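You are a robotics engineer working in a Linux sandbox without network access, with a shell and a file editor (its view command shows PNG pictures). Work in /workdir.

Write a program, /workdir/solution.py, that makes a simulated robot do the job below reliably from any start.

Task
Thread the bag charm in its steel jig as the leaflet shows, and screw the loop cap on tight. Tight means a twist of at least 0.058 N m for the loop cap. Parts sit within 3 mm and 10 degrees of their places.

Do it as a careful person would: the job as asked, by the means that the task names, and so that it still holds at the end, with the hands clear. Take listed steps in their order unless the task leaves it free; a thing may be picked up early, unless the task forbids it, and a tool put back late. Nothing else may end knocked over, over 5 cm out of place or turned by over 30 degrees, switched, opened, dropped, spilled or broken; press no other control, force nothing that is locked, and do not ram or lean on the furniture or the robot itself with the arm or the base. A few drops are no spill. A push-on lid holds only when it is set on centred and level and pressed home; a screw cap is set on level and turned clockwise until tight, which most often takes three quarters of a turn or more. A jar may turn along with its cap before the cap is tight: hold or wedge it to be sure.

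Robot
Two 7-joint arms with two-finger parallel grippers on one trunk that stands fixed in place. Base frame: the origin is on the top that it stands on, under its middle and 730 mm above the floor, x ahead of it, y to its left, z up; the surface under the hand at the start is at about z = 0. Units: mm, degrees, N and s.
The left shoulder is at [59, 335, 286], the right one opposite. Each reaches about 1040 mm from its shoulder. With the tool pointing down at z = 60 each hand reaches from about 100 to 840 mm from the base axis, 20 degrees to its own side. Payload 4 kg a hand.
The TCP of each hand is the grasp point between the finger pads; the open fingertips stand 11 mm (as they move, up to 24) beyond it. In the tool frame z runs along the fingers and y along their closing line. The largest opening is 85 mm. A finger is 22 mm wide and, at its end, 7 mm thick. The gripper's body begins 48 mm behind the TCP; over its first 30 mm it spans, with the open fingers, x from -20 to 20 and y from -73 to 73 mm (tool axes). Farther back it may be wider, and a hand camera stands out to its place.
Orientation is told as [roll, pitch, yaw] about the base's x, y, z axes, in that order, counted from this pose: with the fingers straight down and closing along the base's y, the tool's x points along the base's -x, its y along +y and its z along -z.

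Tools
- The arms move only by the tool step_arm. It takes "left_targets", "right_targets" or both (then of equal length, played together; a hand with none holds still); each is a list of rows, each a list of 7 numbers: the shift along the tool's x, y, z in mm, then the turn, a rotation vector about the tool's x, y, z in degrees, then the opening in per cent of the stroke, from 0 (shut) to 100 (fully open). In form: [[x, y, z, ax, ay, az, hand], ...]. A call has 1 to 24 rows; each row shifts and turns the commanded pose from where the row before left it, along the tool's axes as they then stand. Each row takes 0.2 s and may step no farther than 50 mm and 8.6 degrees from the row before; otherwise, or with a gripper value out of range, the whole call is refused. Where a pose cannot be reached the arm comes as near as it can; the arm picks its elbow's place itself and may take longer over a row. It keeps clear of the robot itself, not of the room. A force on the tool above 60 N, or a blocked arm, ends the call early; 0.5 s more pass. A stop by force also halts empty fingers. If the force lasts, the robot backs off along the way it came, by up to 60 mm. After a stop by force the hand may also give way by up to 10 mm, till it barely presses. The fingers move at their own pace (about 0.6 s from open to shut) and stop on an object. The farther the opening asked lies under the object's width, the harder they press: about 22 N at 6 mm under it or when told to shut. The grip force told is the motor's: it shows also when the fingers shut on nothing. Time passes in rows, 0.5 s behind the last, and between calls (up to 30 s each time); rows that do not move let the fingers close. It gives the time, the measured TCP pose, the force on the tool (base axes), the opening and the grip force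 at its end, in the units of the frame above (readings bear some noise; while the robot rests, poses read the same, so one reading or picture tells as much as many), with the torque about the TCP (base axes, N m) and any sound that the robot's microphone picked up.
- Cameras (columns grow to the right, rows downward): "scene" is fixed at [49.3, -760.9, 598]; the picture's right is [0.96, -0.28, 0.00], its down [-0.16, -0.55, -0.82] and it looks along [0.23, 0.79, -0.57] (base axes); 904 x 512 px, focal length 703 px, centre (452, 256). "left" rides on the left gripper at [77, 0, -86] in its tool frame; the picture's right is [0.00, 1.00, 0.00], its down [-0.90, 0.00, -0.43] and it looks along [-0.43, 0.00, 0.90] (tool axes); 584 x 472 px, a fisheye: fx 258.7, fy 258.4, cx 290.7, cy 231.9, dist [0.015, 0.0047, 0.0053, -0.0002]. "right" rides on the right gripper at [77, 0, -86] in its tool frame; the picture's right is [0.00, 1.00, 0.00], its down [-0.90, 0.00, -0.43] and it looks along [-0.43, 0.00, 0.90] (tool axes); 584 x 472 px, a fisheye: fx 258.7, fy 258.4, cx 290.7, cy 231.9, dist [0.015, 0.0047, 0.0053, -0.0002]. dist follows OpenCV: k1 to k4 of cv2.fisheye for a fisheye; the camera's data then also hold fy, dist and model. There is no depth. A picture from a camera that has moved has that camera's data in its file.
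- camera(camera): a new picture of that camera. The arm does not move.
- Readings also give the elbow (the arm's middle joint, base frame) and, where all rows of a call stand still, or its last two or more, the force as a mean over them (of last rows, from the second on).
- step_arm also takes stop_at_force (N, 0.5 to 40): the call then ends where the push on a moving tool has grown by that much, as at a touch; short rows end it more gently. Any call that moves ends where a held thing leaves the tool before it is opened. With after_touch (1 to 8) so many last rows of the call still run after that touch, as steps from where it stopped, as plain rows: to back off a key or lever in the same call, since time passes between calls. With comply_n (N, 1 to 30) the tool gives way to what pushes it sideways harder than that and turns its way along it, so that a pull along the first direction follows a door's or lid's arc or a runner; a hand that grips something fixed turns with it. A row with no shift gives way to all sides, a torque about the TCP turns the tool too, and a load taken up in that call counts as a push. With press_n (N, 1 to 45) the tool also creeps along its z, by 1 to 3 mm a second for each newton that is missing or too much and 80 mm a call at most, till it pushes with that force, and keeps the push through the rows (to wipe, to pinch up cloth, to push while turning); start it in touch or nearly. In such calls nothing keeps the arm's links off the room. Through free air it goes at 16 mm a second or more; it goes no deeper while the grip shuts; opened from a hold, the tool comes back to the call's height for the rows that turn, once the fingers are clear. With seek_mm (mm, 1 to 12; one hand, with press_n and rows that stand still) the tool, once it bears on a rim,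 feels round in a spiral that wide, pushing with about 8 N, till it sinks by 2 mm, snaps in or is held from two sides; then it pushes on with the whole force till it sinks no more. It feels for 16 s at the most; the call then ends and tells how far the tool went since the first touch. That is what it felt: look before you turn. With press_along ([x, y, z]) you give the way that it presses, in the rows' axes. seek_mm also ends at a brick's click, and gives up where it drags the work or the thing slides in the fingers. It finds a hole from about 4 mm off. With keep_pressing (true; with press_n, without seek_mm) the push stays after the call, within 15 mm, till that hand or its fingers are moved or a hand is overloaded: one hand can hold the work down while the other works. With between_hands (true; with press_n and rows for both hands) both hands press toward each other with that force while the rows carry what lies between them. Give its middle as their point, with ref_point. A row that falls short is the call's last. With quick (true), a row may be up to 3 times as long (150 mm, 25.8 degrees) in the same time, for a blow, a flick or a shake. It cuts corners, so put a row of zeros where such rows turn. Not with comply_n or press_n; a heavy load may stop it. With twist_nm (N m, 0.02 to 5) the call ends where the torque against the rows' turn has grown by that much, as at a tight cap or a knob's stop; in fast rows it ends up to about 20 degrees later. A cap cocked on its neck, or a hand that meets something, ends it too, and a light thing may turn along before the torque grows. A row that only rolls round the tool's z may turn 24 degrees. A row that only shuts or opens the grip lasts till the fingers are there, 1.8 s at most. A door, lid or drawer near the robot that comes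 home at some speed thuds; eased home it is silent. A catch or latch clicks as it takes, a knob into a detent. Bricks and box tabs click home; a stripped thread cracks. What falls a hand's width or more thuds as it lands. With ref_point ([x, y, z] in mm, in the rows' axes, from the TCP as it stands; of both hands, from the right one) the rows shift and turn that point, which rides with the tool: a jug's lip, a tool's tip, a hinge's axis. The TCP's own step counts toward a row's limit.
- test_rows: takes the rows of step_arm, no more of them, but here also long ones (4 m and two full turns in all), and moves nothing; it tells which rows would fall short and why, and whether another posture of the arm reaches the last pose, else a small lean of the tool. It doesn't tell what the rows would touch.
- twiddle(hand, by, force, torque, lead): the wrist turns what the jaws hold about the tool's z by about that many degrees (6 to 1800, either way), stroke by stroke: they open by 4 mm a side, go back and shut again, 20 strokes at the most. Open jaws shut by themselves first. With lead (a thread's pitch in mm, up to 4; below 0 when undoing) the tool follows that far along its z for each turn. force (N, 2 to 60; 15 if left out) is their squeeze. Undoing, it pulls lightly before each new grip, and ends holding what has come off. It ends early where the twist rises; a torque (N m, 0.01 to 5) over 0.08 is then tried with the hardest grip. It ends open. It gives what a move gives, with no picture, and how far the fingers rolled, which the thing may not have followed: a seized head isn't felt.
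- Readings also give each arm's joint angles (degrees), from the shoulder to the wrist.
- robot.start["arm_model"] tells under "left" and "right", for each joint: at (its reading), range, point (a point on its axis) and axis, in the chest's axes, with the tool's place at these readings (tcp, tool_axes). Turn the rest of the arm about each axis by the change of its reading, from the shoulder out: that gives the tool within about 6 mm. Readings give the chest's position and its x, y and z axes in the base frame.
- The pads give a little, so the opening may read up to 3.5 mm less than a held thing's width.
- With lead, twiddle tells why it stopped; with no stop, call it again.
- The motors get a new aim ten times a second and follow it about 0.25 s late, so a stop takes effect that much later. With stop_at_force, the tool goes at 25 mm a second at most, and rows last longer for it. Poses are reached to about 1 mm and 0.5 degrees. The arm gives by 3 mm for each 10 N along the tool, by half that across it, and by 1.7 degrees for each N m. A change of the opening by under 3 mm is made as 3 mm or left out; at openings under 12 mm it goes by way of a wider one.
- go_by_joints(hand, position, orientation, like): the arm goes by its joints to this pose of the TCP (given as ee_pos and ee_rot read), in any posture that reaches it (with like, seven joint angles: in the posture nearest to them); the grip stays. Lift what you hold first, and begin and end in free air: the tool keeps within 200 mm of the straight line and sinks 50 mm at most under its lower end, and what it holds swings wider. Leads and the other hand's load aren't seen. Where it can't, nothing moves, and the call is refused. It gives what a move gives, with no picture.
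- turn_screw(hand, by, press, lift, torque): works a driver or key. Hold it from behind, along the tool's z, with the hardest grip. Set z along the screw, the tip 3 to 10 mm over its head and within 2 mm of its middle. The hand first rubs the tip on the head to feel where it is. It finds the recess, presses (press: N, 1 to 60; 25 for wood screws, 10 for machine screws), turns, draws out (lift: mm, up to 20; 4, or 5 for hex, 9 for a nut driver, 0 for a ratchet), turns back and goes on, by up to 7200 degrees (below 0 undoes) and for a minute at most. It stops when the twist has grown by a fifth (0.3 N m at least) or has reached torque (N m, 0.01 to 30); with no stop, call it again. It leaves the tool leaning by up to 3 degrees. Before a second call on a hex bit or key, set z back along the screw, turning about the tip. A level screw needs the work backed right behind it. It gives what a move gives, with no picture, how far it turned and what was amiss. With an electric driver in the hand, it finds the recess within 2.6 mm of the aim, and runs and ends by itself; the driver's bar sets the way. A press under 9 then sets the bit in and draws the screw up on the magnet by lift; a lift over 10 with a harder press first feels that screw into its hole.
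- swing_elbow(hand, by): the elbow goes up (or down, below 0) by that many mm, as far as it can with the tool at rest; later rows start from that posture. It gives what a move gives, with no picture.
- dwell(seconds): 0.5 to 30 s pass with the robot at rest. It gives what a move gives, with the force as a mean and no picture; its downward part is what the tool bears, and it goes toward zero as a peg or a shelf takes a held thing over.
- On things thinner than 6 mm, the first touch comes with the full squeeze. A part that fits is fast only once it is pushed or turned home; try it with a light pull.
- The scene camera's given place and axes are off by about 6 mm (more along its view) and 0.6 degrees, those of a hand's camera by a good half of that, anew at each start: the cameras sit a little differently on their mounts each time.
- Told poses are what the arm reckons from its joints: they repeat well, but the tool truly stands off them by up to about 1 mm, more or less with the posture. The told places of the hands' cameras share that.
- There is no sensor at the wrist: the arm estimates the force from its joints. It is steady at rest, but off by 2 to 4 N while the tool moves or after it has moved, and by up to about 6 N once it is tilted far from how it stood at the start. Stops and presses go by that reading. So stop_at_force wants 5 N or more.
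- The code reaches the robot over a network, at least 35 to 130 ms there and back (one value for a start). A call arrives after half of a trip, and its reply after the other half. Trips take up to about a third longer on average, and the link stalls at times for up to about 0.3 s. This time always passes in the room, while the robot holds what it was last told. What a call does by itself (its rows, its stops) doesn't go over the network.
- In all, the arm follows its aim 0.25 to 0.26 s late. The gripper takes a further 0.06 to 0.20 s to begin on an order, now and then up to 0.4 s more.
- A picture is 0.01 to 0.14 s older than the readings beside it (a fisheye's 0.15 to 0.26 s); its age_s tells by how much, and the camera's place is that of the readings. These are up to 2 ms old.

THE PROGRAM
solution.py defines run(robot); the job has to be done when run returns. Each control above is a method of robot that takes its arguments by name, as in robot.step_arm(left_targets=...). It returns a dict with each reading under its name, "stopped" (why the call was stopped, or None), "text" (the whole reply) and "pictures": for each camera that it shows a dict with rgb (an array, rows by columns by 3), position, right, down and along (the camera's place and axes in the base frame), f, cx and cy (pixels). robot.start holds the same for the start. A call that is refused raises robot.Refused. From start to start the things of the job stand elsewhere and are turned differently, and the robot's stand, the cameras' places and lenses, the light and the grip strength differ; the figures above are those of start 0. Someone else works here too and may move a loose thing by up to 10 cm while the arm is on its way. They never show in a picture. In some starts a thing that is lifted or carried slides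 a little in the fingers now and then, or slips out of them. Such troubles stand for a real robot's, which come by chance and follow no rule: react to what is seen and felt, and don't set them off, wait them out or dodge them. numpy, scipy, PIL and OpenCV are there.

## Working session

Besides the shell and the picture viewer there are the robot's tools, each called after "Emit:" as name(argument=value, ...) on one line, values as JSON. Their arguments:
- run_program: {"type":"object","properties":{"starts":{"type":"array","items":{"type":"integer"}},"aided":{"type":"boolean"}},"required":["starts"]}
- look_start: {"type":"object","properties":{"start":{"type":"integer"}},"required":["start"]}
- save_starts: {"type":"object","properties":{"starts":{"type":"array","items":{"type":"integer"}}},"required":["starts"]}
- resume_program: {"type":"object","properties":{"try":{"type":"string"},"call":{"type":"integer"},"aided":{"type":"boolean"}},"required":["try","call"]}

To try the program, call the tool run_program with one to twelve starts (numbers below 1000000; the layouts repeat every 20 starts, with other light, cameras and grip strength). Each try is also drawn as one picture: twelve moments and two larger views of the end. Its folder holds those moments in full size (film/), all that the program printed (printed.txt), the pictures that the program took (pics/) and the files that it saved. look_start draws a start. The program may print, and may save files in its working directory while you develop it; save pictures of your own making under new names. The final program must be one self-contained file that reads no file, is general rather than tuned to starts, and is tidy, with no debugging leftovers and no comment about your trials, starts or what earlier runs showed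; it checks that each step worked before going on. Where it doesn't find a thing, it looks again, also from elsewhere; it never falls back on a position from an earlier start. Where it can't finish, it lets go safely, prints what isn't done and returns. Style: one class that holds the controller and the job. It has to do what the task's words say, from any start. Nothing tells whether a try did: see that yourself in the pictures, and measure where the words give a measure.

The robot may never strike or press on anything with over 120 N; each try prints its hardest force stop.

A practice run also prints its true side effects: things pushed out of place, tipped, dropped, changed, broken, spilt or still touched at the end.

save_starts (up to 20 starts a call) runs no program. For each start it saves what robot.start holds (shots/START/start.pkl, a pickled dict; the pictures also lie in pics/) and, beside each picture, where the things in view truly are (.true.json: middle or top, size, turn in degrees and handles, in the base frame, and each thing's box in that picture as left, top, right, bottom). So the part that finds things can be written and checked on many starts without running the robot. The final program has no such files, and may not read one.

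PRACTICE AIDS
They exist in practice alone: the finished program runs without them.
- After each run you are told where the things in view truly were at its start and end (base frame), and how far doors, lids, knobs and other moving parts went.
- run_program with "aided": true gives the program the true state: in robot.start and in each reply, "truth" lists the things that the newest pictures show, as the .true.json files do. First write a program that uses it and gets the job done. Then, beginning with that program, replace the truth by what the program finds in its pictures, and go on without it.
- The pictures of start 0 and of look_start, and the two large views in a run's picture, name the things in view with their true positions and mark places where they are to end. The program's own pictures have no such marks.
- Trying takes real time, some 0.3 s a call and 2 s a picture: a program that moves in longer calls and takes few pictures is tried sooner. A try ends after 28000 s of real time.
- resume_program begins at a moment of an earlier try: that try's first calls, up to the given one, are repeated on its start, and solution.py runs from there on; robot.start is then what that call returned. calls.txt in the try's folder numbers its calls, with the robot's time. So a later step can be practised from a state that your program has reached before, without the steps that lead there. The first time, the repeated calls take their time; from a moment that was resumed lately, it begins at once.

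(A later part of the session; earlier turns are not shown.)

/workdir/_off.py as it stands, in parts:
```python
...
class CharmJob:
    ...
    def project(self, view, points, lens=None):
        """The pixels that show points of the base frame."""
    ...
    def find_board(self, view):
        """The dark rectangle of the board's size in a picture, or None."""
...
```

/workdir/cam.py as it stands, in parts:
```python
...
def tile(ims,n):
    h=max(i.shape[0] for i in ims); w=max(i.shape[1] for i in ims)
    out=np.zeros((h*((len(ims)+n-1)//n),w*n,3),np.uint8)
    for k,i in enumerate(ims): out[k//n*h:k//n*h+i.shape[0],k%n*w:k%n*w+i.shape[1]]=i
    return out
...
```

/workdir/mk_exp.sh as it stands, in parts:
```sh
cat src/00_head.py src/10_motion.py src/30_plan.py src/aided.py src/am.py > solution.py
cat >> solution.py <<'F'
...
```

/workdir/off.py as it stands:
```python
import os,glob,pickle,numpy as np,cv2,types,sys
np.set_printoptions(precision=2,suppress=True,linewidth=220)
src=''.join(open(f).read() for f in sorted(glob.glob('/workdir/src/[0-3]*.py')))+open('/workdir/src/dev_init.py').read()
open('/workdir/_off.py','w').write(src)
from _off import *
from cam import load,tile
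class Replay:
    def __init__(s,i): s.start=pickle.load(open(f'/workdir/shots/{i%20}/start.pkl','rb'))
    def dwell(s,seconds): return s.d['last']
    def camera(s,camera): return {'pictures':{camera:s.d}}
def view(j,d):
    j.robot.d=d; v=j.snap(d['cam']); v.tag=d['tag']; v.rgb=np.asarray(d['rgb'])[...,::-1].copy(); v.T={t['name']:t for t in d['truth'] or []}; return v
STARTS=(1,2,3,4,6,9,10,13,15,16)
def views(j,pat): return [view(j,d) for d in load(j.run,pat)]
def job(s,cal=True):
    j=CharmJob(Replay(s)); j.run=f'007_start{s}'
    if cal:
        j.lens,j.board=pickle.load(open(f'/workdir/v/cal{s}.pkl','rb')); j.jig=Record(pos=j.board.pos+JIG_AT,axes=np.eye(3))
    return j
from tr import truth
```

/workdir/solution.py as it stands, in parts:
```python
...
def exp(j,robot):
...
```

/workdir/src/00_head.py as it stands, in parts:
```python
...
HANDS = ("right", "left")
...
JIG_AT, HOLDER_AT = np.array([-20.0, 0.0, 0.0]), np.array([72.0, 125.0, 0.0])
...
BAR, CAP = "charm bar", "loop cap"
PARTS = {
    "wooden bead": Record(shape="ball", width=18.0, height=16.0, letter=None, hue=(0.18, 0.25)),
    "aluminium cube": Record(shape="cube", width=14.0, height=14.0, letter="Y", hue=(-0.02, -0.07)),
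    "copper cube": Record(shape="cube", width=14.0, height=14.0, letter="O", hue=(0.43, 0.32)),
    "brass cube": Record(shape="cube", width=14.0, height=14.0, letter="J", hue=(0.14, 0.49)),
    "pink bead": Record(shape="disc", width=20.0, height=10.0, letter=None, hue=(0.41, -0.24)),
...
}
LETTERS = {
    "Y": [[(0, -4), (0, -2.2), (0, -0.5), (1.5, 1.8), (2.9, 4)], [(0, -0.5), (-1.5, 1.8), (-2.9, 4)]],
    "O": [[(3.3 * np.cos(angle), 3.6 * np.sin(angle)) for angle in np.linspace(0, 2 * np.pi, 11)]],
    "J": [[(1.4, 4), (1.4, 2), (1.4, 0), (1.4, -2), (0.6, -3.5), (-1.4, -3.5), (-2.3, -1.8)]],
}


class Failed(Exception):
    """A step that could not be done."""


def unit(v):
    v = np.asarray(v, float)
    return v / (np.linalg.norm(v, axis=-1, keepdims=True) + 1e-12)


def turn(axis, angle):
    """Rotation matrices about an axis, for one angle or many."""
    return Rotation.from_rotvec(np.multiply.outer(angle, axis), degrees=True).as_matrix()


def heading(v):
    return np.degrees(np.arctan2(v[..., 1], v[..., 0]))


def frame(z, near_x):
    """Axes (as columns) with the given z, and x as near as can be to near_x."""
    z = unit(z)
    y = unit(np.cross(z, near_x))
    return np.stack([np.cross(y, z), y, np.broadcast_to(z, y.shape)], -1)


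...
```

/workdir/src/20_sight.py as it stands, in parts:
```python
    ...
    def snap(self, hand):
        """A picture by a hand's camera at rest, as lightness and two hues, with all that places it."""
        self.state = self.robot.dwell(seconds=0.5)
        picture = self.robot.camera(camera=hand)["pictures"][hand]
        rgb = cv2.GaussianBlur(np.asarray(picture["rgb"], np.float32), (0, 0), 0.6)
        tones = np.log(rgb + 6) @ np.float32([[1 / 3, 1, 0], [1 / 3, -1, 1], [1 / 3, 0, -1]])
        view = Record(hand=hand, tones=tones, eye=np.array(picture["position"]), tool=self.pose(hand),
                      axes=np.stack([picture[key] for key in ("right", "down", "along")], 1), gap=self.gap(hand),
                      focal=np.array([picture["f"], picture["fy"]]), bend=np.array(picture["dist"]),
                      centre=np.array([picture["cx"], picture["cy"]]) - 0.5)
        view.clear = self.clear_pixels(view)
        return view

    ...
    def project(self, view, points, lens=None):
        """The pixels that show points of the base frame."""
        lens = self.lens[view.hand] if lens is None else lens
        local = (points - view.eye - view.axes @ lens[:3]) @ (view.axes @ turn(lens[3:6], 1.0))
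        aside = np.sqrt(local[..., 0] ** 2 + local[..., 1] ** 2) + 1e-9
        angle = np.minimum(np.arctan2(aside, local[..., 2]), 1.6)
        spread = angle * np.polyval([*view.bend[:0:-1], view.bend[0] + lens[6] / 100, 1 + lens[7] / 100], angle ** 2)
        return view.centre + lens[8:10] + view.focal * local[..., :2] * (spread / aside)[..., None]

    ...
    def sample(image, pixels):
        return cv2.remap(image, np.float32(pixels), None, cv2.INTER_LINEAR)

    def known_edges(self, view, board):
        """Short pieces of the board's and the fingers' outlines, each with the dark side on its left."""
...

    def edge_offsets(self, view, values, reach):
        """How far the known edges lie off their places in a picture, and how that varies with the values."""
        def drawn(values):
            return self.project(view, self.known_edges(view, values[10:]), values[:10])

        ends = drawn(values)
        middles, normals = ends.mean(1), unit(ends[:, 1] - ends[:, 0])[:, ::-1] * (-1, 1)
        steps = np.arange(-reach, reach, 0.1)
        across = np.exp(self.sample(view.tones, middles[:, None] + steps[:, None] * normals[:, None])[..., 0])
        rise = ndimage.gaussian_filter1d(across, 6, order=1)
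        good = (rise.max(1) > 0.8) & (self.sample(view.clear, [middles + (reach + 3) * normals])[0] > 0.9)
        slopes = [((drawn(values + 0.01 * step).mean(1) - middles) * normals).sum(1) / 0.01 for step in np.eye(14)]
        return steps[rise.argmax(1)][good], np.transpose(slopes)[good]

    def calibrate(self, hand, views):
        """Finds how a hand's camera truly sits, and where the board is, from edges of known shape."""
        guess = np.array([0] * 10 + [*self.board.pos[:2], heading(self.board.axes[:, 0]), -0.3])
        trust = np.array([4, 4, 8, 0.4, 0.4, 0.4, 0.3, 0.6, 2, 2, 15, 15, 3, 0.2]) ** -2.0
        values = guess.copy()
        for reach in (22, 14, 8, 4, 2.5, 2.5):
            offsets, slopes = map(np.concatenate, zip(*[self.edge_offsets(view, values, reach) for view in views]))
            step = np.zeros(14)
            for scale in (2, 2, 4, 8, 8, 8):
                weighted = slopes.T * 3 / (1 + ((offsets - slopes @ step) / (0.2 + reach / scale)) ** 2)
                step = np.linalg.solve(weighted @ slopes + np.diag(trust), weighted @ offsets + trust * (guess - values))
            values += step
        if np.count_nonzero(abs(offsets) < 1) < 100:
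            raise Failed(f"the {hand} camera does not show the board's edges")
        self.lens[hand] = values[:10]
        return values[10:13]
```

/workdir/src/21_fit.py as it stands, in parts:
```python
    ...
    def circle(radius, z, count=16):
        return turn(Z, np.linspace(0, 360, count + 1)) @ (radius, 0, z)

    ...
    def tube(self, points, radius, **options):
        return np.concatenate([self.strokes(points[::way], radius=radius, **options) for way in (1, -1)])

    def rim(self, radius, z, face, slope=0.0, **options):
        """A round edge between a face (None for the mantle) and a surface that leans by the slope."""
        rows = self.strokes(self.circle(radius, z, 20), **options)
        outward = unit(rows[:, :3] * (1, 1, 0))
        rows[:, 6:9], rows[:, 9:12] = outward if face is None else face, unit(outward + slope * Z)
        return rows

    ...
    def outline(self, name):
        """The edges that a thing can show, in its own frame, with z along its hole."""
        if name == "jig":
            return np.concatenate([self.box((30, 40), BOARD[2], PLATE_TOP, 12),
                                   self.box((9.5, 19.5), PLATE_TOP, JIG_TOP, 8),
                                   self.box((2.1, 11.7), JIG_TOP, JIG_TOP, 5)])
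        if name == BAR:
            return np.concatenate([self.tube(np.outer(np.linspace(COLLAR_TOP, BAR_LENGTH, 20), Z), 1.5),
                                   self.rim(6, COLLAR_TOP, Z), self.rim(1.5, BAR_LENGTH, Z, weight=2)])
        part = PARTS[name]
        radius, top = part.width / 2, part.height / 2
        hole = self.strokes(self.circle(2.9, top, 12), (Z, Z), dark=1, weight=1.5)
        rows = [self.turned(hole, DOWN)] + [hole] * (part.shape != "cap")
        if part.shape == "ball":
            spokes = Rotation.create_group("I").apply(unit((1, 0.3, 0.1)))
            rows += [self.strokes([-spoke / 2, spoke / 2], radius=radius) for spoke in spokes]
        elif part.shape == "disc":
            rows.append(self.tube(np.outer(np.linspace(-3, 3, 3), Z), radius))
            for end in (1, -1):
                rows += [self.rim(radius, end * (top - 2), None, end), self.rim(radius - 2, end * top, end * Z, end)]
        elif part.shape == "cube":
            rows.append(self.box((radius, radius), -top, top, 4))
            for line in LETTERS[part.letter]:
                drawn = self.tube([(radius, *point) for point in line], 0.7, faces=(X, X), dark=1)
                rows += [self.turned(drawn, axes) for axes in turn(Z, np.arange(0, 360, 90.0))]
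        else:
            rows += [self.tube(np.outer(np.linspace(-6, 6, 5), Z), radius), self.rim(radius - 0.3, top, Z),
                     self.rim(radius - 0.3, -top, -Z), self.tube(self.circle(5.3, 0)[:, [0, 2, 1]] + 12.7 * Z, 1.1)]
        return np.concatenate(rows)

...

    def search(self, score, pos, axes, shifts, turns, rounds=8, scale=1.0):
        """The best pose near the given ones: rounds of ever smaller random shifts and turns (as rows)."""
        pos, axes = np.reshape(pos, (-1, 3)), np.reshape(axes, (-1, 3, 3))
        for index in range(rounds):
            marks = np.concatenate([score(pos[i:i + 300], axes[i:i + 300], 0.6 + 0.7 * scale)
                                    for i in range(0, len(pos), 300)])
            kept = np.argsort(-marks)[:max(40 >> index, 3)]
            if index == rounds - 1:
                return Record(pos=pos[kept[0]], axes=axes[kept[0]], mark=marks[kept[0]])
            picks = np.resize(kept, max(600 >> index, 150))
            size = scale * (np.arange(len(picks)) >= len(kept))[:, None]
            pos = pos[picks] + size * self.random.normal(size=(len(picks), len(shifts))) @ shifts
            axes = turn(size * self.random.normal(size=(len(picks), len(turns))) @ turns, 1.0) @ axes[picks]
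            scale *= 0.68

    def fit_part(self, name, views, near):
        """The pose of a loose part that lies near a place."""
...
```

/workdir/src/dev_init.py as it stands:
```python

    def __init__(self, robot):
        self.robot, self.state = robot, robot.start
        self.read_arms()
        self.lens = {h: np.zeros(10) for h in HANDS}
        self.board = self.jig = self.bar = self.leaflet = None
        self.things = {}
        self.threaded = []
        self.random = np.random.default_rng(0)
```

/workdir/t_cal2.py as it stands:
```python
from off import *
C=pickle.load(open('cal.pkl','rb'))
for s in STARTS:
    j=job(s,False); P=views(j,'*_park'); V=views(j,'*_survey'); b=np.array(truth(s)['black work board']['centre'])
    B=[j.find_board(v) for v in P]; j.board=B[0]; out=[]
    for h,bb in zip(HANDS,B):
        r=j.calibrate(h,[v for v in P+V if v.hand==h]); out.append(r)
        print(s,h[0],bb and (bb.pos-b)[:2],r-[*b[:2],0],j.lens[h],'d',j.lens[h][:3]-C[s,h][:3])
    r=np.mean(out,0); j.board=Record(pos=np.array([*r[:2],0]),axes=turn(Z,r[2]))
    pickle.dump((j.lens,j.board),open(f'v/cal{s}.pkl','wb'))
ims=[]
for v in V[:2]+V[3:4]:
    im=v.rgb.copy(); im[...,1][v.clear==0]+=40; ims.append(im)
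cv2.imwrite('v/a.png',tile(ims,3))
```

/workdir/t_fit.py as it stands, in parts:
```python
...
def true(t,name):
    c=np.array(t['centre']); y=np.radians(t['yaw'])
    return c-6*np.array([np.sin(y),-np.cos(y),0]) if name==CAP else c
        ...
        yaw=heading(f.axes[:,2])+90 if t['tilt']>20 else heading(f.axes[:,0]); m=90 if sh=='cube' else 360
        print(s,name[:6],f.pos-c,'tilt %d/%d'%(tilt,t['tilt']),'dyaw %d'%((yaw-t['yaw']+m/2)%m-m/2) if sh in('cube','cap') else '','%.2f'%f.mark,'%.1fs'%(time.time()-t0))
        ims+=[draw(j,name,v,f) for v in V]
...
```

View /workdir/v/fit0.png

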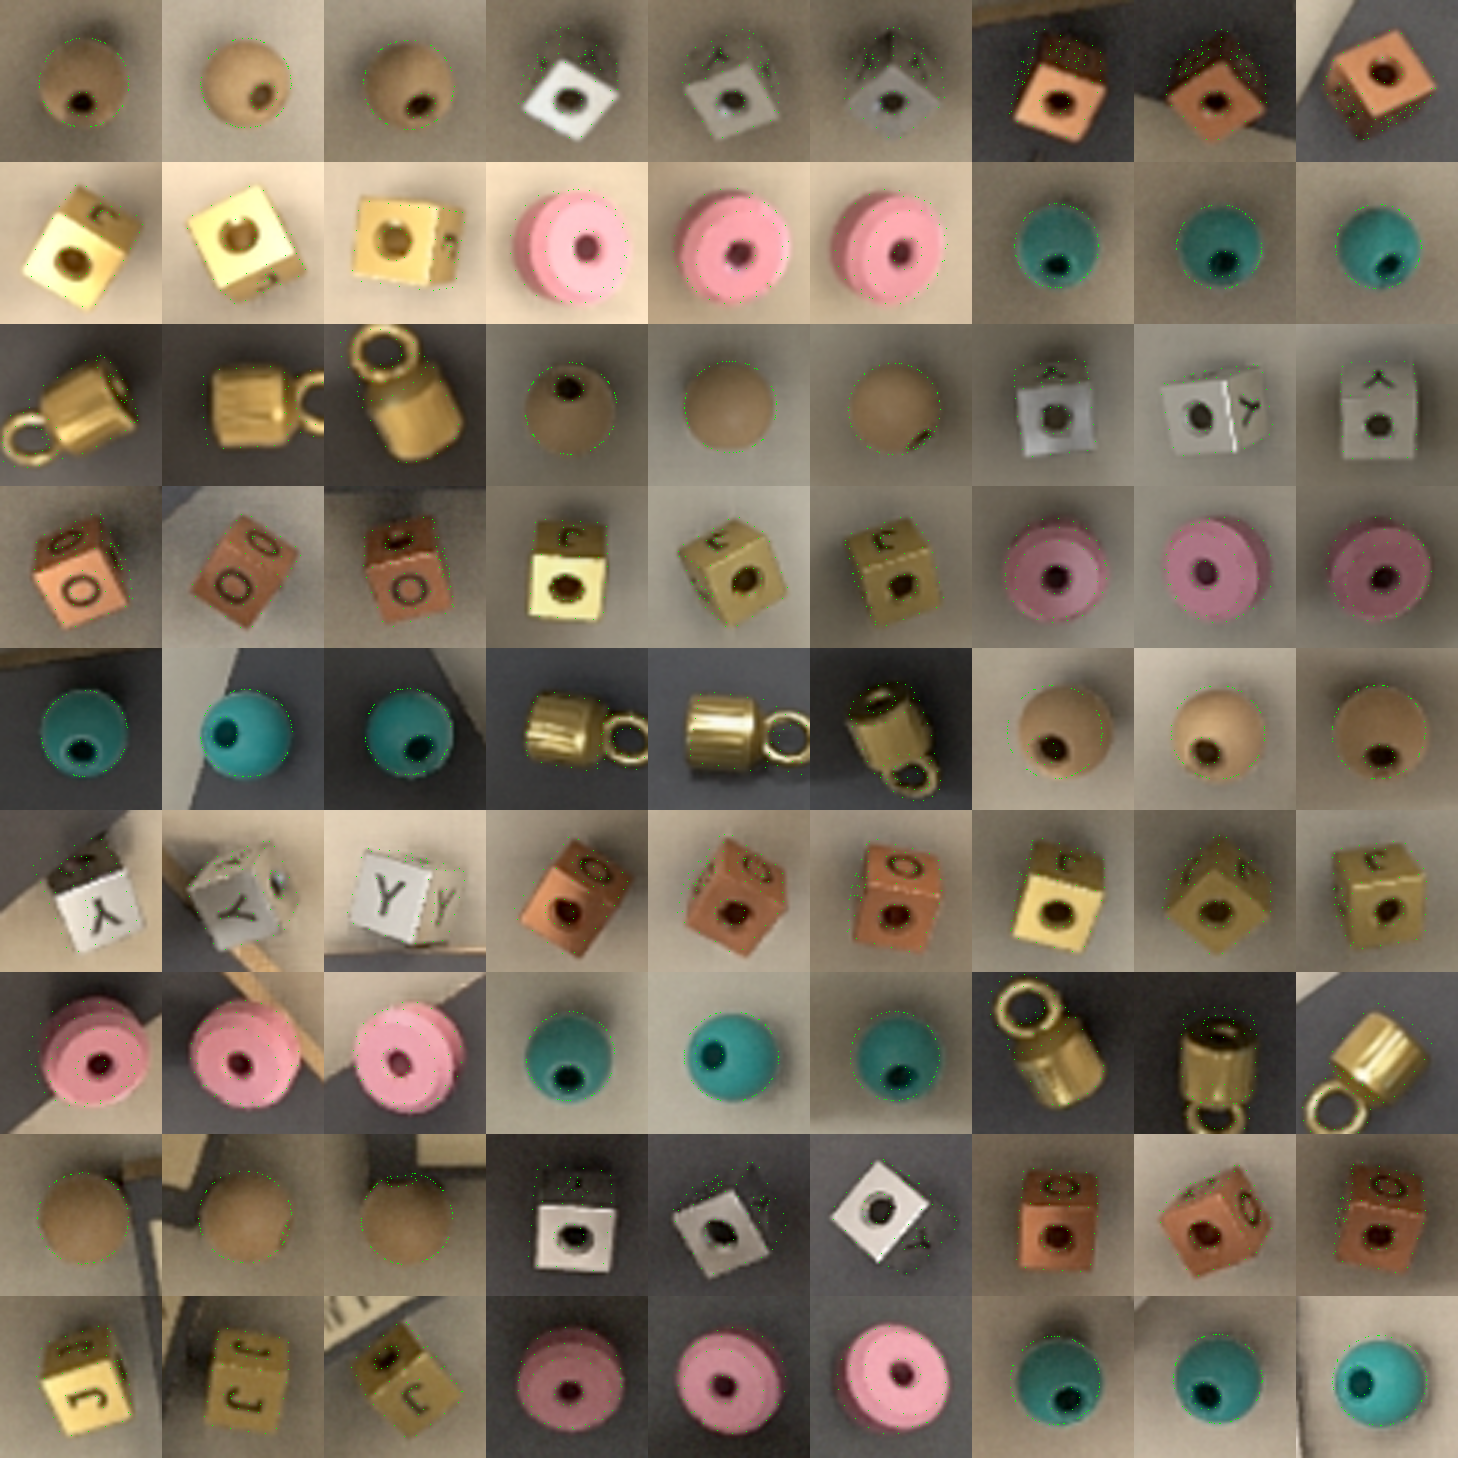

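```bash
cd /workdir && python3 - <<'E'
s=open('src/21_fit.py').read()
s=s.replace('''            size = scale * (np.arange(len(picks)) >= len(kept))[:, None]
            pos = pos[picks] + size * self.random.normal(size=(len(picks), len(shifts))) @ shifts
            axes = turn(size * self.random.normal(size=(len(picks), len(turns))) @ turns, 1.0) @ axes[picks]
''','''            steps = scale * self.random.normal(size=(len(picks), len(shifts) + len(turns)))
            steps *= (self.random.random(steps.shape) < 0.45) & (np.arange(len(picks)) >= len(kept))[:, None]
            pos = pos[picks] + steps[:, :len(shifts)] @ shifts
            axes = turn(steps[:, len(shifts):] @ turns, 1.0) @ axes[picks]
''').replace("scale *= 0.68","scale *= 0.75").replace("0.6 + 0.7 * scale","0.5 + 0.7 * scale").replace("rounds=8, scale","rounds=10, scale")
open('src/21_fit.py','w').write(s)
E
cat > t_avg.py <<'E'
from t_fit import *
acc={}
a,b=np.meshgrid(np.linspace(-10,10,400),np.linspace(10,-10,400))
def add(k,j,v,P):
    im=cv2.remap(v.rgb,np.float32(j.project(v,P)),None,cv2.INTER_CUBIC).astype(float); acc.setdefault(k,[]).append(im/np.median(im[120:280,120:280].mean(2))*120)
for s in STARTS:
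    j=job(s)
    for name in ('aluminium cube','copper cube','brass cube',CAP,'pink bead'):
        V=views(j,'*_look_'+name.split()[0]); t=V[-1].T.get(name) if V else None
        if not t: continue
        f=j.fit_part(name,V,true(t,name))
        for v in V:
            sgt=unit(v.eye-f.pos)
            if 'cube' in name:
                if f.pos[2]>12: continue
                for A in f.axes@turn(Z,np.arange(0,360,90.)):
                    if A[:,0]@sgt>0.42: add(name,j,v,f.pos+np.stack([7+0*a,a,b],-1)@A.T)
            elif name==CAP:
                if abs(f.axes[:,2]@sgt)<0.35 and abs(f.axes[:,1]@sgt)>0.6:
                    add('ring',j,v,f.pos+np.stack([a,0*a,b+12],-1)@f.axes.T)
                    A=frame(f.axes[:,2],sgt); add(name,j,v,f.pos+np.stack([0*a,a,b],-1)@A.T)
            else:
                A=frame(f.axes[:,2]*np.sign(f.axes[2,2]),sgt); add(name,j,v,f.pos+np.stack([1.2*a,1.2*b,5+0*a],-1)@A.T)
ims=[]
for k,v in acc.items():
    im=np.uint8(np.clip(np.mean(v,0),0,255)); print(k,len(v))
    for x in range(0,400,20):
        for y in range(0,400,20): cv2.circle(im,(x,y),2 if x%100==0 and y%100==0 else 0,(0,255,0),-1)
    ims.append(im)
cv2.imwrite('v/a.png',tile(ims,3))
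E
python3 t_avg.py
```

```text
aluminium cube 19
brass cube 13
ring 11
loop cap 11
pink bead 27
copper cube 18
```

View /workdir/v/a.png

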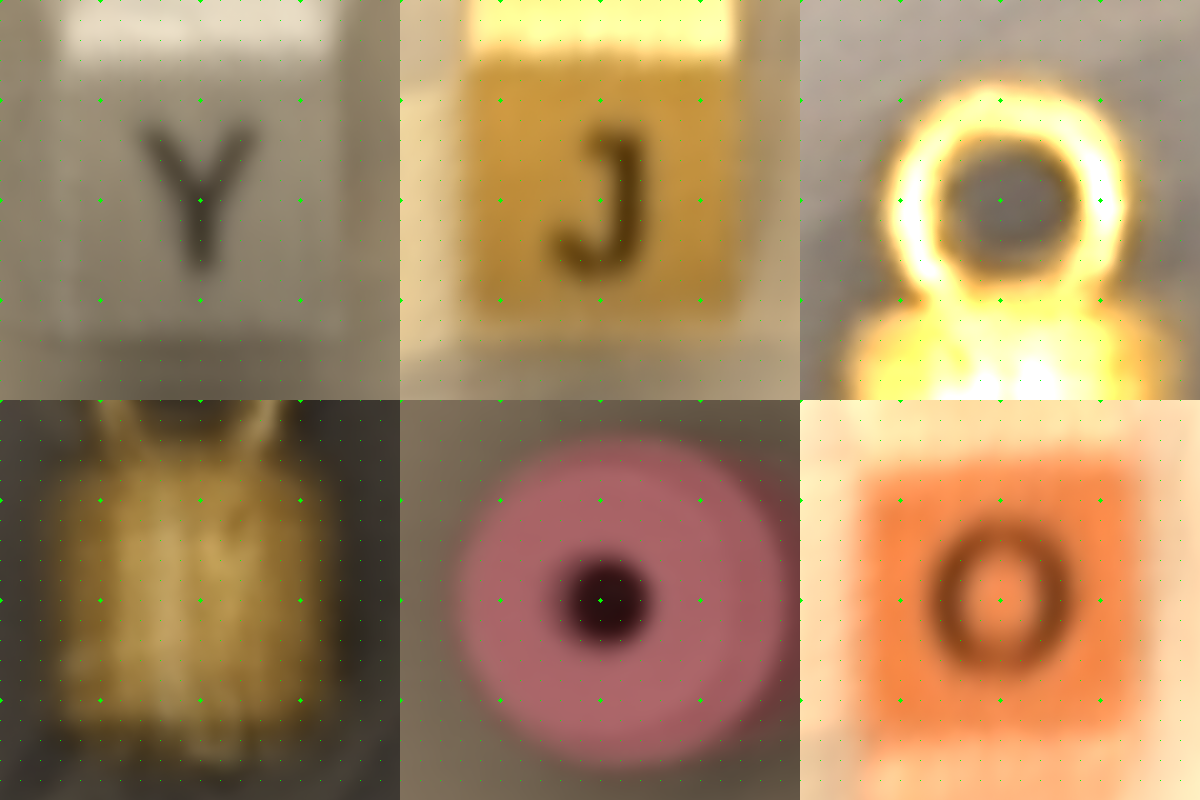

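```bash
cd /workdir && python3 - <<'E'
s=open('src/00_head.py').read()
a=s.index('LETTERS'); b=s.index('class Failed')
s=s[:a]+'''LETTERS = {
    "Y": [[(0, -3.7), (0, -2), (0, -0.3), (1.25, 1.6), (2.5, 3.5)], [(0, -0.3), (-1.25, 1.6), (-2.5, 3.5)]],
    "O": [[(2.9 * np.cos(angle), 3.3 * np.sin(angle)) for angle in np.linspace(0, 2 * np.pi, 11)]],
    "J": [[(-0.6, 3.1), (1.5, 3.1), (1.5, 0.5), (1.5, -2.1), (0.7, -3.2), (-1.1, -3.2), (-2.2, -1.9)]],
}


'''+s[b:]
open('src/00_head.py','w').write(s)
s=open('src/21_fit.py').read()
s=s.replace('''            rows += [self.tube(np.outer(np.linspace(-6, 6, 5), Z), radius), self.rim(radius - 0.3, top, Z),
                     self.rim(radius - 0.3, -top, -Z), self.tube(self.circle(5.3, 0)[:, [0, 2, 1]] + 12.7 * Z, 1.1)]''','''            rows += [self.tube(np.outer(np.linspace(-6, 4, 5), Z), radius), self.rim(radius - 0.3, 5, Z),
                     self.rim(radius - 0.3, -top, -Z), self.tube(self.circle(5, 0)[:, [0, 2, 1]] + 11.5 * Z, 1.2)]''')
s=s.replace("self.circle(2.9, top, 12)","self.circle(2.7, top - 0.3, 12)")
open('src/21_fit.py','w').write(s)
s=open('t_fit.py').read()
s=s.replace("  ims=[]\n","  ims=[]; E={}\n").replace("        print(s,name[:6]","        E.setdefault(name,[]).append([*(f.pos-c),((yaw-t['yaw']+m/2)%m-m/2)*(sh in('cube','cap')),f.mark])\n        if abs(f.pos-c).max()>1.2 or abs(tilt-t['tilt'])>4 or abs(E[name][-1][3])>3: print(s,name[:6]")
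s+="  for n,e in E.items(): print(n,np.mean(e,0),np.std(e,0))\n"
open('t_fit.py','w').write(s)
E
python3 t_fit.py
```

```text
1 wooden [0.06 0.07 1.69] tilt 0/0  1.86 0.4s
1 pink b [-1.12  1.19  2.76] tilt 0/0  1.66 0.9s
1 teal b [0.14 0.25 1.29] tilt 0/0  2.37 0.6s
1 loop c [-0.37  0.99  4.43] tilt 89/90 dyaw 0 2.19 0.6s
2 wooden [0.17 0.29 0.83] tilt 60/66  1.63 0.7s
2 copper [-0.12  0.09  1.65] tilt 89/90 dyaw 1 2.00 1.0s
3 alumin [-1.04 -0.56 -0.97] tilt 89/90 dyaw 4 1.19 0.5s
3 copper [ 0.04 -0.35 -0.01] tilt 0/0 dyaw -4 1.64 0.6s
3 brass  [0.2  0.29 1.96] tilt 0/0 dyaw 0 2.10 0.5s
3 loop c [-0.9  -0.76  2.78] tilt 89/90 dyaw 0 2.28 0.4s
4 wooden [ 0.17 -0.44  0.27] tilt 78/68  1.42 0.4s
4 pink b [0.38 0.1  1.34] tilt 0/0  1.99 0.5s
4 teal b [ 0.09 -1.65 -0.91] tilt 0/0  2.45 0.4s
6 alumin [-0.42  1.01  0.01] tilt 0/0 dyaw 3 1.49 0.5s
6 copper [-0.54 -0.39  0.51] tilt 0/0 dyaw -4 1.86 0.9s
9 wooden [ 0.01 -0.5   1.41] tilt 0/0  2.43 0.7s
9 teal b [-1.65 -0.25  2.04] tilt 57/50  2.40 0.7s
9 loop c [-0.09 -0.52  1.51] tilt 89/90 dyaw -1 1.91 0.5s
10 wooden [-0.39  0.88  1.95] tilt 0/0  2.35 0.5s
10 alumin [-0.33 -1.41  0.22] tilt 0/0 dyaw 0 1.39 0.7s
13 brass  [ 1.   -0.27  0.08] tilt 179/0 dyaw 1 2.04 0.5s
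13 pink b [1.25 0.68 1.04] tilt 42/43  1.64 0.6s
15 alumin [ 0.18  0.57 -0.16] tilt 179/0 dyaw 0 2.34 0.7s
15 brass  [ 0.04  0.28 -0.4 ] tilt 179/0 dyaw 1 2.27 0.7s
15 loop c [-0.08  0.11  1.4 ] tilt 88/90 dyaw 0 2.41 0.6s
16 wooden [-1.71  0.03  2.22] tilt 0/0  1.85 0.7s
16 alumin [ 0.54 -0.23  1.6 ] tilt 0/0 dyaw -4 1.50 0.8s
16 copper [-0.13  0.    1.64] tilt 0/0 dyaw 2 1.90 1.0s
16 brass  [-0.62  0.67  0.51] tilt 0/0 dyaw -9 1.85 0.8s
16 teal b [-1.62  0.96  0.53] tilt 0/0  2.25 0.6s
16 loop c [-1.27  1.11  2.55] tilt 88/90 dyaw -9 1.67 0.4s
wooden bead [-0.22 -0.11  0.82  0.    1.91] [0.64 0.51 0.93 0.   0.32]
aluminium cube [-0.3  -0.05 -0.13  0.36  1.59] [0.43 0.68 0.88 2.27 0.34]
copper cube [-0.15 -0.14  0.5  -0.8   1.93] [0.36 0.37 0.82 2.31 0.15]
brass cube [ 0.02 -0.03  0.5  -1.12  2.09] [0.48 0.41 0.61 3.32 0.14]
pink bead [0.06 0.23 0.71 0.   1.72] [0.71 0.5  0.94 0.   0.13]
teal bead [-0.24 -0.21  0.31  0.    2.48] [0.77 0.69 0.85 0.   0.15]
loop cap [-0.04 -0.18  1.73 -0.63  2.01] [0.68 0.74 1.22 3.45 0.28]/workdir/t_fit.py:25: RuntimeWarning: invalid value encountered in arccos
  tilt=np.degrees(np.arccos(f.axes[2,2])); sh=PARTS[name].shape
```

```bash
cd /workdir && mkdir -p v/cal5 && cp v/cal*.pkl v/cal5/ && sed "s/V=views(j,'\*_survey')/V=views(j,'*_survey')+views(j,'*_look_*')+views(j,'*_jig')+views(j,'*_bar')/" t_cal2.py > t_cal3.py && python3 t_cal3.py && python3 t_fit.py 2>/dev/null
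```

```text
1 r [-2.25 -9.75] [-0.37  0.12  0.06] [ 0.36 -0.15 -7.77  0.09 -0.14  0.26  0.13 -0.37  0.57  0.57] d [ 0.   -0.39  0.09]
1 l [ 1.5 -8.5] [-0.61  0.75 -0.06] [-4.46 -0.1  11.99 -0.01 -0.55  0.14  0.04 -0.03 -2.58 -0.75] d [-0.07  0.03 -0.06]
2 r [ 4. -1.] [-0.33  0.21 -0.09] [ 1.11  1.37 -4.46  0.21 -0.55 -0.34  0.16  0.11 -2.61 -0.99] d [-0.06  0.18 -0.26]
2 l [-0.8  -2.25] [-0.42  0.26  0.03] [-3.7   3.   -1.61  0.19  0.01 -0.02 -0.06  0.05 -0.04  0.55] d [-0.25  0.62  0.37]
3 r [-3.5 -8.5] [-0.43 -0.25 -0.03] [-0.25  0.62  2.76  0.38 -0.65 -0.12  0.05 -0.19 -0.36 -0.13] d [ 0.01 -0.26  0.12]
3 l [-1.  -3.5] [-0.15 -0.19 -0.08] [-1.81  0.11  1.66 -0.26 -0.28 -0.09 -0.01  0.   -0.99  1.43] d [-0.03  0.11  0.18]
4 r [ -1.   -12.25] [ 0.02 -0.18 -0.05] [-0.81 -1.76 -2.08 -0.06 -0.86 -0.14  0.03 -0.43 -1.83  0.02] d [ 0.13  0.09 -0.27]
4 l [1.5 1.5] [ 0.39 -0.57 -0.15] [ 0.2   0.68  3.1  -0.22 -0.23  0.04 -0.2  -0.31 -0.82  0.68] d [0.07 0.03 0.1 ]
6 r [ 2.75 -7.25] [-0.13  0.12  0.16] [-0.78 -0.51  0.51 -0.25 -0.24  0.15 -0.09 -0.29  0.22  0.32] d [ 0.08 -0.03 -0.14]
6 l [3.65 8.26] [0.04 0.17 0.03] [ 2.74 -2.   -2.05 -0.18  0.1   0.39 -0.06 -0.24 -0.2  -0.27] d [ 0.05  0.15 -0.07]
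9 r [ -7.25 -11.  ] [-0.42  0.1   0.15] [-1.95  1.8  -7.87  0.14 -0.27 -0.23  0.04 -0.29  0.3   0.4 ] d [0.46 0.38 0.09]
9 l [0.25 0.25] [-0.22 -0.81 -0.  ] [-2.07 -2.81 -3.93 -0.14  0.31  0.29 -0.18  0.14  1.41  0.26] d [-0.02  0.04 -0.21]
10 r [2.75 7.75] [-0.57 -0.92 -0.02] [ 6.52 -2.4   5.42 -0.25 -0.34 -0.1   0.59 -0.46 -1.72 -0.13] d [0.29 0.11 0.25]
10 l [1.5  5.25] [-0.38  0.6   0.14] [ 4.88  1.19 -3.8   0.09  0.14  0.16 -0.09  0.04  1.72 -0.31] d [ 0.08 -0.1   0.69]
13 r [ 5.25 -1.  ] [ 0.25 -0.45  0.03] [-1.57  2.59  6.02 -0.28 -0.03 -0.07  0.08 -0.45 -0.35  0.99] d [ 0.27  0.22 -0.34]
13 l [-2.25 -8.5 ] [ 0.63 -0.26  0.12] [-3.94  0.39 -0.08  0.3   0.07  0.15 -0.05  0.58  1.28  0.64] d [ 0.46 -0.5   1.31]
15 r [ 0.25 -1.  ] [0.16 0.55 0.05] [ 2.96  2.69  3.21  0.17 -0.22  0.1  -0.04 -0.09  0.6  -0.19] d [ 0.16  0.18 -0.42]
15 l [1.5 6.5] [ 0.12  0.68 -0.08] [ 1.33  2.97  0.29  0.09 -0.11 -0.15  0.03 -0.37 -0.58  0.6 ] d [0.02 0.26 0.17]
16 r [4.   0.25] [ 0.22  0.4  -0.05] [-0.09  1.99  2.13 -0.04 -0.09  0.01  0.23  0.01 -0.67 -0.47] d [ 0.09  0.17 -0.13]
16 l [0.25 6.5 ] [-1.08  1.05 -0.03] [-1.16  1.06 -1.62 -0.01  0.12  0.28  0.04  0.   -1.61  0.59] d [-0.03 -0.12 -0.01]
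2 wooden [0.09 0.14 0.01] tilt 60/66  1.64 0.4s
2 loop c [ 0.54 -0.04  0.3 ] tilt 89/90 dyaw 3 2.31 0.3s
3 alumin [-0.57 -0.31 -0.21] tilt 90/90 dyaw 6 1.52 0.5s
3 loop c [-0.74 -0.71  1.54] tilt 89/90 dyaw 0 2.47 0.3s
4 wooden [ 0.07 -0.19 -0.5 ] tilt 77/68  1.44 0.4s
4 teal b [ 0.21 -1.42 -0.55] tilt 0/0  2.59 0.4s
4 loop c [ 0.44 -1.18  0.91] tilt 88/90 dyaw 3 1.62 0.3s
9 teal b [-1.51 -0.32  1.39] tilt 58/50  2.46 0.4s
10 wooden [-0.32  0.58  1.28] tilt 0/0  2.34 0.4s
10 alumin [-0.27 -0.84  0.55] tilt 0/0 dyaw 3 1.23 0.5s
13 pink b [1.49 0.89 0.21] tilt 41/43  1.71 0.5s
13 loop c [ 0.73 -0.88  1.23] tilt 89/90 dyaw 0 1.74 0.4s
15 alumin [0.15 0.77 0.39] tilt 179/0 dyaw 0 2.34 0.4s
15 brass  [0.01 0.38 0.46] tilt 179/0 dyaw 1 2.26 0.5s
15 loop c [0.4  0.5  1.44] tilt 88/90 dyaw 0 2.45 0.4s
16 copper [0.12 0.35 0.22] tilt 0/0 dyaw 3 1.94 0.6s
16 loop c [-0.56  1.55  0.04] tilt 88/90 dyaw 0 1.90 0.4s
wooden bead [-0.11  0.03  0.34  0.    1.97] [0.46 0.43 0.52 0.   0.3 ]
aluminium cube [-0.22  0.04 -0.16  1.02  1.64] [0.28 0.5  0.53 2.51 0.34]
copper cube [-0.04  0.06  0.31  0.49  2.02] [0.38 0.28 0.57 1.49 0.11]
brass cube [-0.1   0.23  0.09  0.57  2.17] [0.35 0.33 0.46 0.93 0.14]
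pink bead [0.13 0.23 0.32 0.   1.77] [0.65 0.38 0.53 0.   0.14]
teal bead [-0.16 -0.11  0.14  0.    2.55] [0.6  0.65 0.6  0.   0.13]
loop cap [ 0.06 -0.1   0.85  1.17  2.1 ] [0.59 0.83 0.48 1.55 0.3 ]
```

```bash
cd /workdir && python3 - <<'E'
s=open('src/20_sight.py').read()
a=s.index('    def edge_offsets')
s=s[:a]+'''    def edge_equations(self, view, values, reach):
        """What the known edges in a picture say of the lens and the board, as normal equations."""
        def drawn(values):
            return self.project(view, self.known_edges(view, values[10:]), values)

        ends = drawn(values)
        middles, normals = ends.mean(1), unit(ends[:, 1] - ends[:, 0])[:, ::-1] * (-1, 1)
        steps = np.arange(-reach, reach, 0.1)
        across = np.exp(self.sample(view.tones, middles[:, None] + steps[:, None] * normals[:, None])[..., 0])
        rise = ndimage.gaussian_filter1d(across, 6, order=1)
        offsets = steps[rise.argmax(1)]
        good = (rise.max(1) > 0.8) & (self.sample(view.clear, [middles + (reach + 3) * normals])[0] > 0.9)
        slopes = np.transpose([((drawn(values + step).mean(1) - middles) * normals).sum(1) * 100
                               for step in np.eye(14) / 100])
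        on_finger = (np.arange(len(ends)) >= len(ends) - 18)[:, None]
        pose_error = np.hstack([slopes[:, :6] * ~on_finger * (0.4, 0.4, 0.4, 0.08, 0.08, 0.08),
                                slopes[:, :3] * on_finger * 0.25])
        noise = np.where(good, 0.1 + reach / 20 + offsets ** 2, 1e9)
        weighted = np.linalg.solve(np.diag(noise) + pose_error @ pose_error.T, slopes).T
        return weighted @ np.column_stack([slopes, offsets + slopes @ values])

    def calibrate(self, hand, views):
        """Finds how a hand's camera truly sits and sees, and where the board is, from edges of known shape."""
        guess = np.array([0] * 10 + [*self.board.pos[:2], heading(self.board.axes[:, 0]), -0.3])
        trust = np.array([4, 4, 8, 0.4, 0.4, 0.4, 0.3, 0.6, 2, 2, 15, 15, 3, 0.2]) ** -2.0
        self.lens[hand] = guess
        for reach in (22, 22, 14, 14, 8, 8, 5, 4, 3, 3):
            self.equations[hand] = np.column_stack([np.diag(trust), trust * guess])
            self.refine_lens(hand, views, reach)

    def refine_lens(self, hand, views, reach=4):
        self.equations[hand] += sum(self.edge_equations(view, self.lens[hand], reach) for view in views)
        self.lens[hand] = np.linalg.solve(self.equations[hand][:, :-1], self.equations[hand][:, -1])
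'''
open('src/20_sight.py','w').write(s)
s=open('src/dev_init.py').read()
s=s.replace("np.zeros(10) for h in HANDS}","np.zeros(14) for h in HANDS}; self.equations={}")
open('src/dev_init.py','w').write(s)
E
cat > t_seq.py <<'E'
from t_fit import *
E={}
for s in STARTS:
    j=job(s,False); P=views(j,'*_park'); V=views(j,'*_survey'); j.board=j.find_board(P[0])
    for h in HANDS: j.calibrate(h,[v for v in P+V if v.hand==h])
    r=np.mean([j.lens[h][10:13] for h in HANDS],0); j.board=Record(pos=np.array([*r[:2],0]),axes=turn(Z,r[2])); j.jig=Record(pos=j.board.pos+JIG_AT,axes=np.eye(3))
    first={h:j.lens[h].copy() for h in HANDS}
    for v in views(j,'*_jig')+views(j,'*_bar'): j.refine_lens(v.hand,[v])
    for name in PARTS:
        V=views(j,'*_look_'+name.split()[0]); t=V[-1].T.get(name) if V else None
        for v in V: j.refine_lens(v.hand,[v])
        if not t: continue
        c=true(t,name); f=j.fit_part(name,V,c); sh=PARTS[name].shape
        yaw=heading(f.axes[:,2])+90 if t['tilt']>20 else heading(f.axes[:,0]); m=90 if sh=='cube' else 360
        E.setdefault(name,[]).append([*(f.pos-c),((yaw-t['yaw']+m/2)%m-m/2)*(sh in('cube','cap')),f.mark])
    for h in HANDS: print(s,h,j.lens[h][:10],(first[h]-j.lens[h])[:3])
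    pickle.dump((j.lens,j.board),open(f'v/cal{s}.pkl','wb'))
for n,e in E.items(): print(n,np.mean(e,0),np.std(e,0))
E
time python3 t_seq.py
```

```text
1 right [ 0.44 -0.2  -8.29 -0.03  0.01  0.31 -0.04 -0.07  1.45  1.1 ] [-0.13  1.17  0.03]
1 left [-4.52  0.87 11.67 -0.08  0.14  0.15  0.03 -0.03  0.42  0.17] [ 0.62  0.45 -0.78]
2 right [ 1.32  1.62 -4.05 -0.02 -0.04 -0.29  0.    0.06 -0.12  0.25] [0.96 0.52 0.55]
2 left [-3.29  3.13 -1.56  0.27  0.15  0.01 -0.06  0.1   0.81  0.55] [-0.26 -0.37  0.49]
3 right [ 0.05  0.89  2.42  0.2  -0.47 -0.13 -0.08 -0.03  0.68  0.97] [ 0.53  0.61 -0.46]
3 left [-1.72  0.1   1.6  -0.05 -0.04 -0.08 -0.23  0.21  0.23  0.5 ] [ 1.09  0.24 -0.22]
4 right [-0.55 -1.33 -2.77 -0.1  -0.43 -0.11 -0.08 -0.15  0.41  0.59] [ 0.85  0.67 -0.59]
4 left [ 0.23  0.77  2.42 -0.14  0.03  0.02 -0.14 -0.08  0.31  0.35] [ 0.75 -0.26  0.25]
6 right [-0.33 -0.23 -0.32 -0.36 -0.2   0.13 -0.05 -0.12  0.83  0.98] [0.16 1.01 0.02]
6 left [ 3.14 -1.91 -2.1  -0.27  0.32  0.37 -0.12 -0.08  0.98  0.28] [-0.52 -0.31 -0.41]
9 right [-2.36  1.48 -8.42  0.07 -0.22 -0.17 -0.02 -0.08  0.34  0.43] [-0.76 -0.37 -1.17]
9 left [-2.09 -2.21 -4.34 -0.13  0.15  0.28  0.07  0.03  0.62  0.77] [-0.03  0.04 -0.3 ]
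10 right [ 6.55 -2.46  5.72 -0.36 -0.   -0.08  0.14 -0.28 -0.18  0.52] [0.54 0.04 0.46]
10 left [ 4.62  1.26 -3.95 -0.09  0.02  0.22 -0.01  0.01  1.14  0.55] [-0.49  0.01  0.11]
13 right [-1.66  2.37  6.05 -0.27  0.21  0.02  0.02 -0.3   0.89  0.88] [ 1.06 -0.34 -1.07]
13 left [-3.12  0.36  1.21  0.3  -0.11  0.15 -0.03  0.04  1.33  0.45] [ 0.69 -0.08  0.62]
15 right [ 2.94  2.73  3.27  0.01 -0.09  0.09 -0.09 -0.08  1.09  0.65] [ 0.19  0.44 -0.75]
15 left [ 1.29  2.94 -0.07  0.08  0.02 -0.12  0.1  -0.31 -0.03  0.69] [ 0.51 -0.18  0.25]
16 right [ 0.08  2.25  2.17 -0.16  0.1   0.04  0.01  0.09  0.5   0.41] [ 0.36  0.74 -0.82]
16 left [-0.57  1.56 -1.44  0.14  0.5   0.28  0.1  -0.13  0.57  0.44] [ 0.42  0.6  -0.65]
wooden bead [-0.21  0.01  0.54  0.    1.93] [0.58 0.48 0.61 0.   0.33]
aluminium cube [-0.24 -0.01 -0.22  0.5   1.65] [0.31 0.54 0.5  1.98 0.34]
copper cube [-0.03 -0.02  0.4  -0.14  2.02] [0.39 0.3  0.53 1.84 0.11]
brass cube [-0.07  0.12  0.48 -0.21  2.18] [0.37 0.34 0.2  0.89 0.13]
pink bead [0.1  0.26 0.5  0.   1.78] [0.62 0.38 0.45 0.   0.14]
teal bead [-0.16 -0.13  0.14  0.    2.56] [0.65 0.63 0.64 0.   0.12]
loop cap [ 0.07 -0.14  1.16  0.71  2.1 ] [0.61 0.73 0.42 1.05 0.29]
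real	0m57.231s
user	0m56.892s
sys	0m0.536s
```

```bash
cd /workdir && python3 - <<'E'
s=open('src/20_sight.py').read()
s=s.replace('picture["cy"]]) - 0.5)','picture["cy"]]))')
s=s.replace("np.polyval([*view.bend[:0:-1], view.bend[0] + lens[6] / 100, 1 + lens[7] / 100], angle ** 2)","np.polyval([*view.bend[::-1], 1], angle ** 2)").replace("view.centre + lens[8:10] + ","view.centre + ")
s=s.replace("values[10:]","values[6:]").replace("np.eye(14)","np.eye(10)").replace("[0] * 10 +","[0] * 6 +").replace("0.4, 0.4, 0.4, 0.3, 0.6, 2, 2, 15","0.3, 0.3, 0.3, 15").replace("truly sits and sees,","truly sits,")
open('src/20_sight.py','w').write(s)
E
sed -i 's/\[10:13\]/[6:9]/' t_seq.py; time python3 t_seq.py
```

```text
1 right [  0.35  -0.44  -8.58   0.06  -0.18   0.3  255.57  -8.96   0.02  -0.29] [-0.1   0.49 -0.26]
1 left [ -4.5    1.19  11.63  -0.12   0.16   0.14 255.52  -8.57   0.07  -0.22] [0.68 0.63 0.23]
2 right [  1.45   1.7   -3.9   -0.06   0.07  -0.28 305.77  91.27  -0.06  -0.22] [ 0.52 -0.1   0.25]
2 left [ -3.33   3.15  -1.29   0.29   0.09   0.02 305.52  91.     0.01  -0.22] [-0.45 -0.33  0.42]
3 right [  0.07   0.68   2.2    0.27  -0.5   -0.12 355.7   -9.26  -0.01  -0.33] [ 0.15  0.24 -0.53]
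3 left [ -1.54   0.2    1.7   -0.02  -0.02  -0.07 355.98  -9.01  -0.07  -0.1 ] [1.12 0.23 0.08]
4 right [ -0.53  -1.33  -3.38  -0.08  -0.42  -0.1  356.    -8.98   0.01  -0.3 ] [ 0.72  0.6  -0.32]
4 left [  0.23   0.97   1.91  -0.13   0.07   0.02 356.29  -9.57  -0.09  -0.18] [ 0.93 -0.13  0.06]
6 right [ -0.36  -0.38  -0.72  -0.27  -0.28   0.13 255.98  41.3    0.15  -0.33] [0.23 0.5  0.08]
6 left [  2.97  -1.77  -2.52  -0.28   0.25   0.37 255.95  41.02   0.07  -0.19] [-0.52 -0.48 -0.27]
9 right [ -2.37   1.51  -8.74   0.06  -0.19  -0.16 205.64 -58.85   0.11  -0.23] [-0.93 -0.43 -0.62]
9 left [ -2.15  -2.37  -4.11  -0.1    0.13   0.27 205.78 -59.78  -0.01  -0.46] [-0.01 -0.13 -0.13]
10 right [  6.76  -2.55   5.22  -0.38   0.09  -0.05 355.47  40.3    0.    -0.56] [ 0.78  0.07 -0.66]
10 left [  4.53   1.25  -3.97  -0.08  -0.1    0.2  355.68  41.56   0.09  -0.22] [-0.4  -0.06  0.01]
13 right [ -1.65   2.22   5.28  -0.23   0.1    0.03 306.04 -59.5   -0.04  -0.32] [ 0.58  0.36 -0.53]
13 left [ -3.24   0.39   1.23   0.29  -0.26   0.13 306.56 -59.04   0.05  -0.28] [ 0.93 -0.13 -0.04]
15 right [  2.89   2.68   2.93   0.05  -0.21   0.08 256.27 -58.59   0.08  -0.31] [ 0.05  0.19 -0.2 ]
15 left [  1.45   2.81  -0.83   0.08   0.14  -0.16 256.15 -58.39  -0.    -0.31] [ 0.29  0.35 -0.33]
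16 right [  0.09   2.27   2.44  -0.18   0.1    0.04 256.2   -8.56   0.    -0.34] [ 0.29  0.31 -0.16]
16 left [ -0.58   1.52  -1.6    0.11   0.5    0.27 254.94  -7.94   0.    -0.28] [0.53 0.85 0.24]
wooden bead [-0.23 -0.01  0.52  0.    1.93] [0.58 0.49 0.6  0.   0.34]
aluminium cube [-0.23 -0.02 -0.3   0.27  1.64] [0.33 0.55 0.44 2.03 0.34]
copper cube [ 0.01 -0.01  0.29 -0.08  2.02] [0.32 0.29 0.5  1.8  0.1 ]
brass cube [-0.08  0.04  0.33 -0.39  2.18] [0.37 0.41 0.23 0.88 0.12]
pink bead [0.06 0.31 0.49 0.   1.77] [0.67 0.45 0.52 0.   0.14]
teal bead [-0.15 -0.13  0.03  0.    2.57] [0.65 0.65 0.6  0.   0.12]
loop cap [ 0.07 -0.14  1.12  0.46  2.11] [0.65 0.71 0.52 1.06 0.29]
real	0m47.807s
user	0m47.411s
sys	0m0.532s
```

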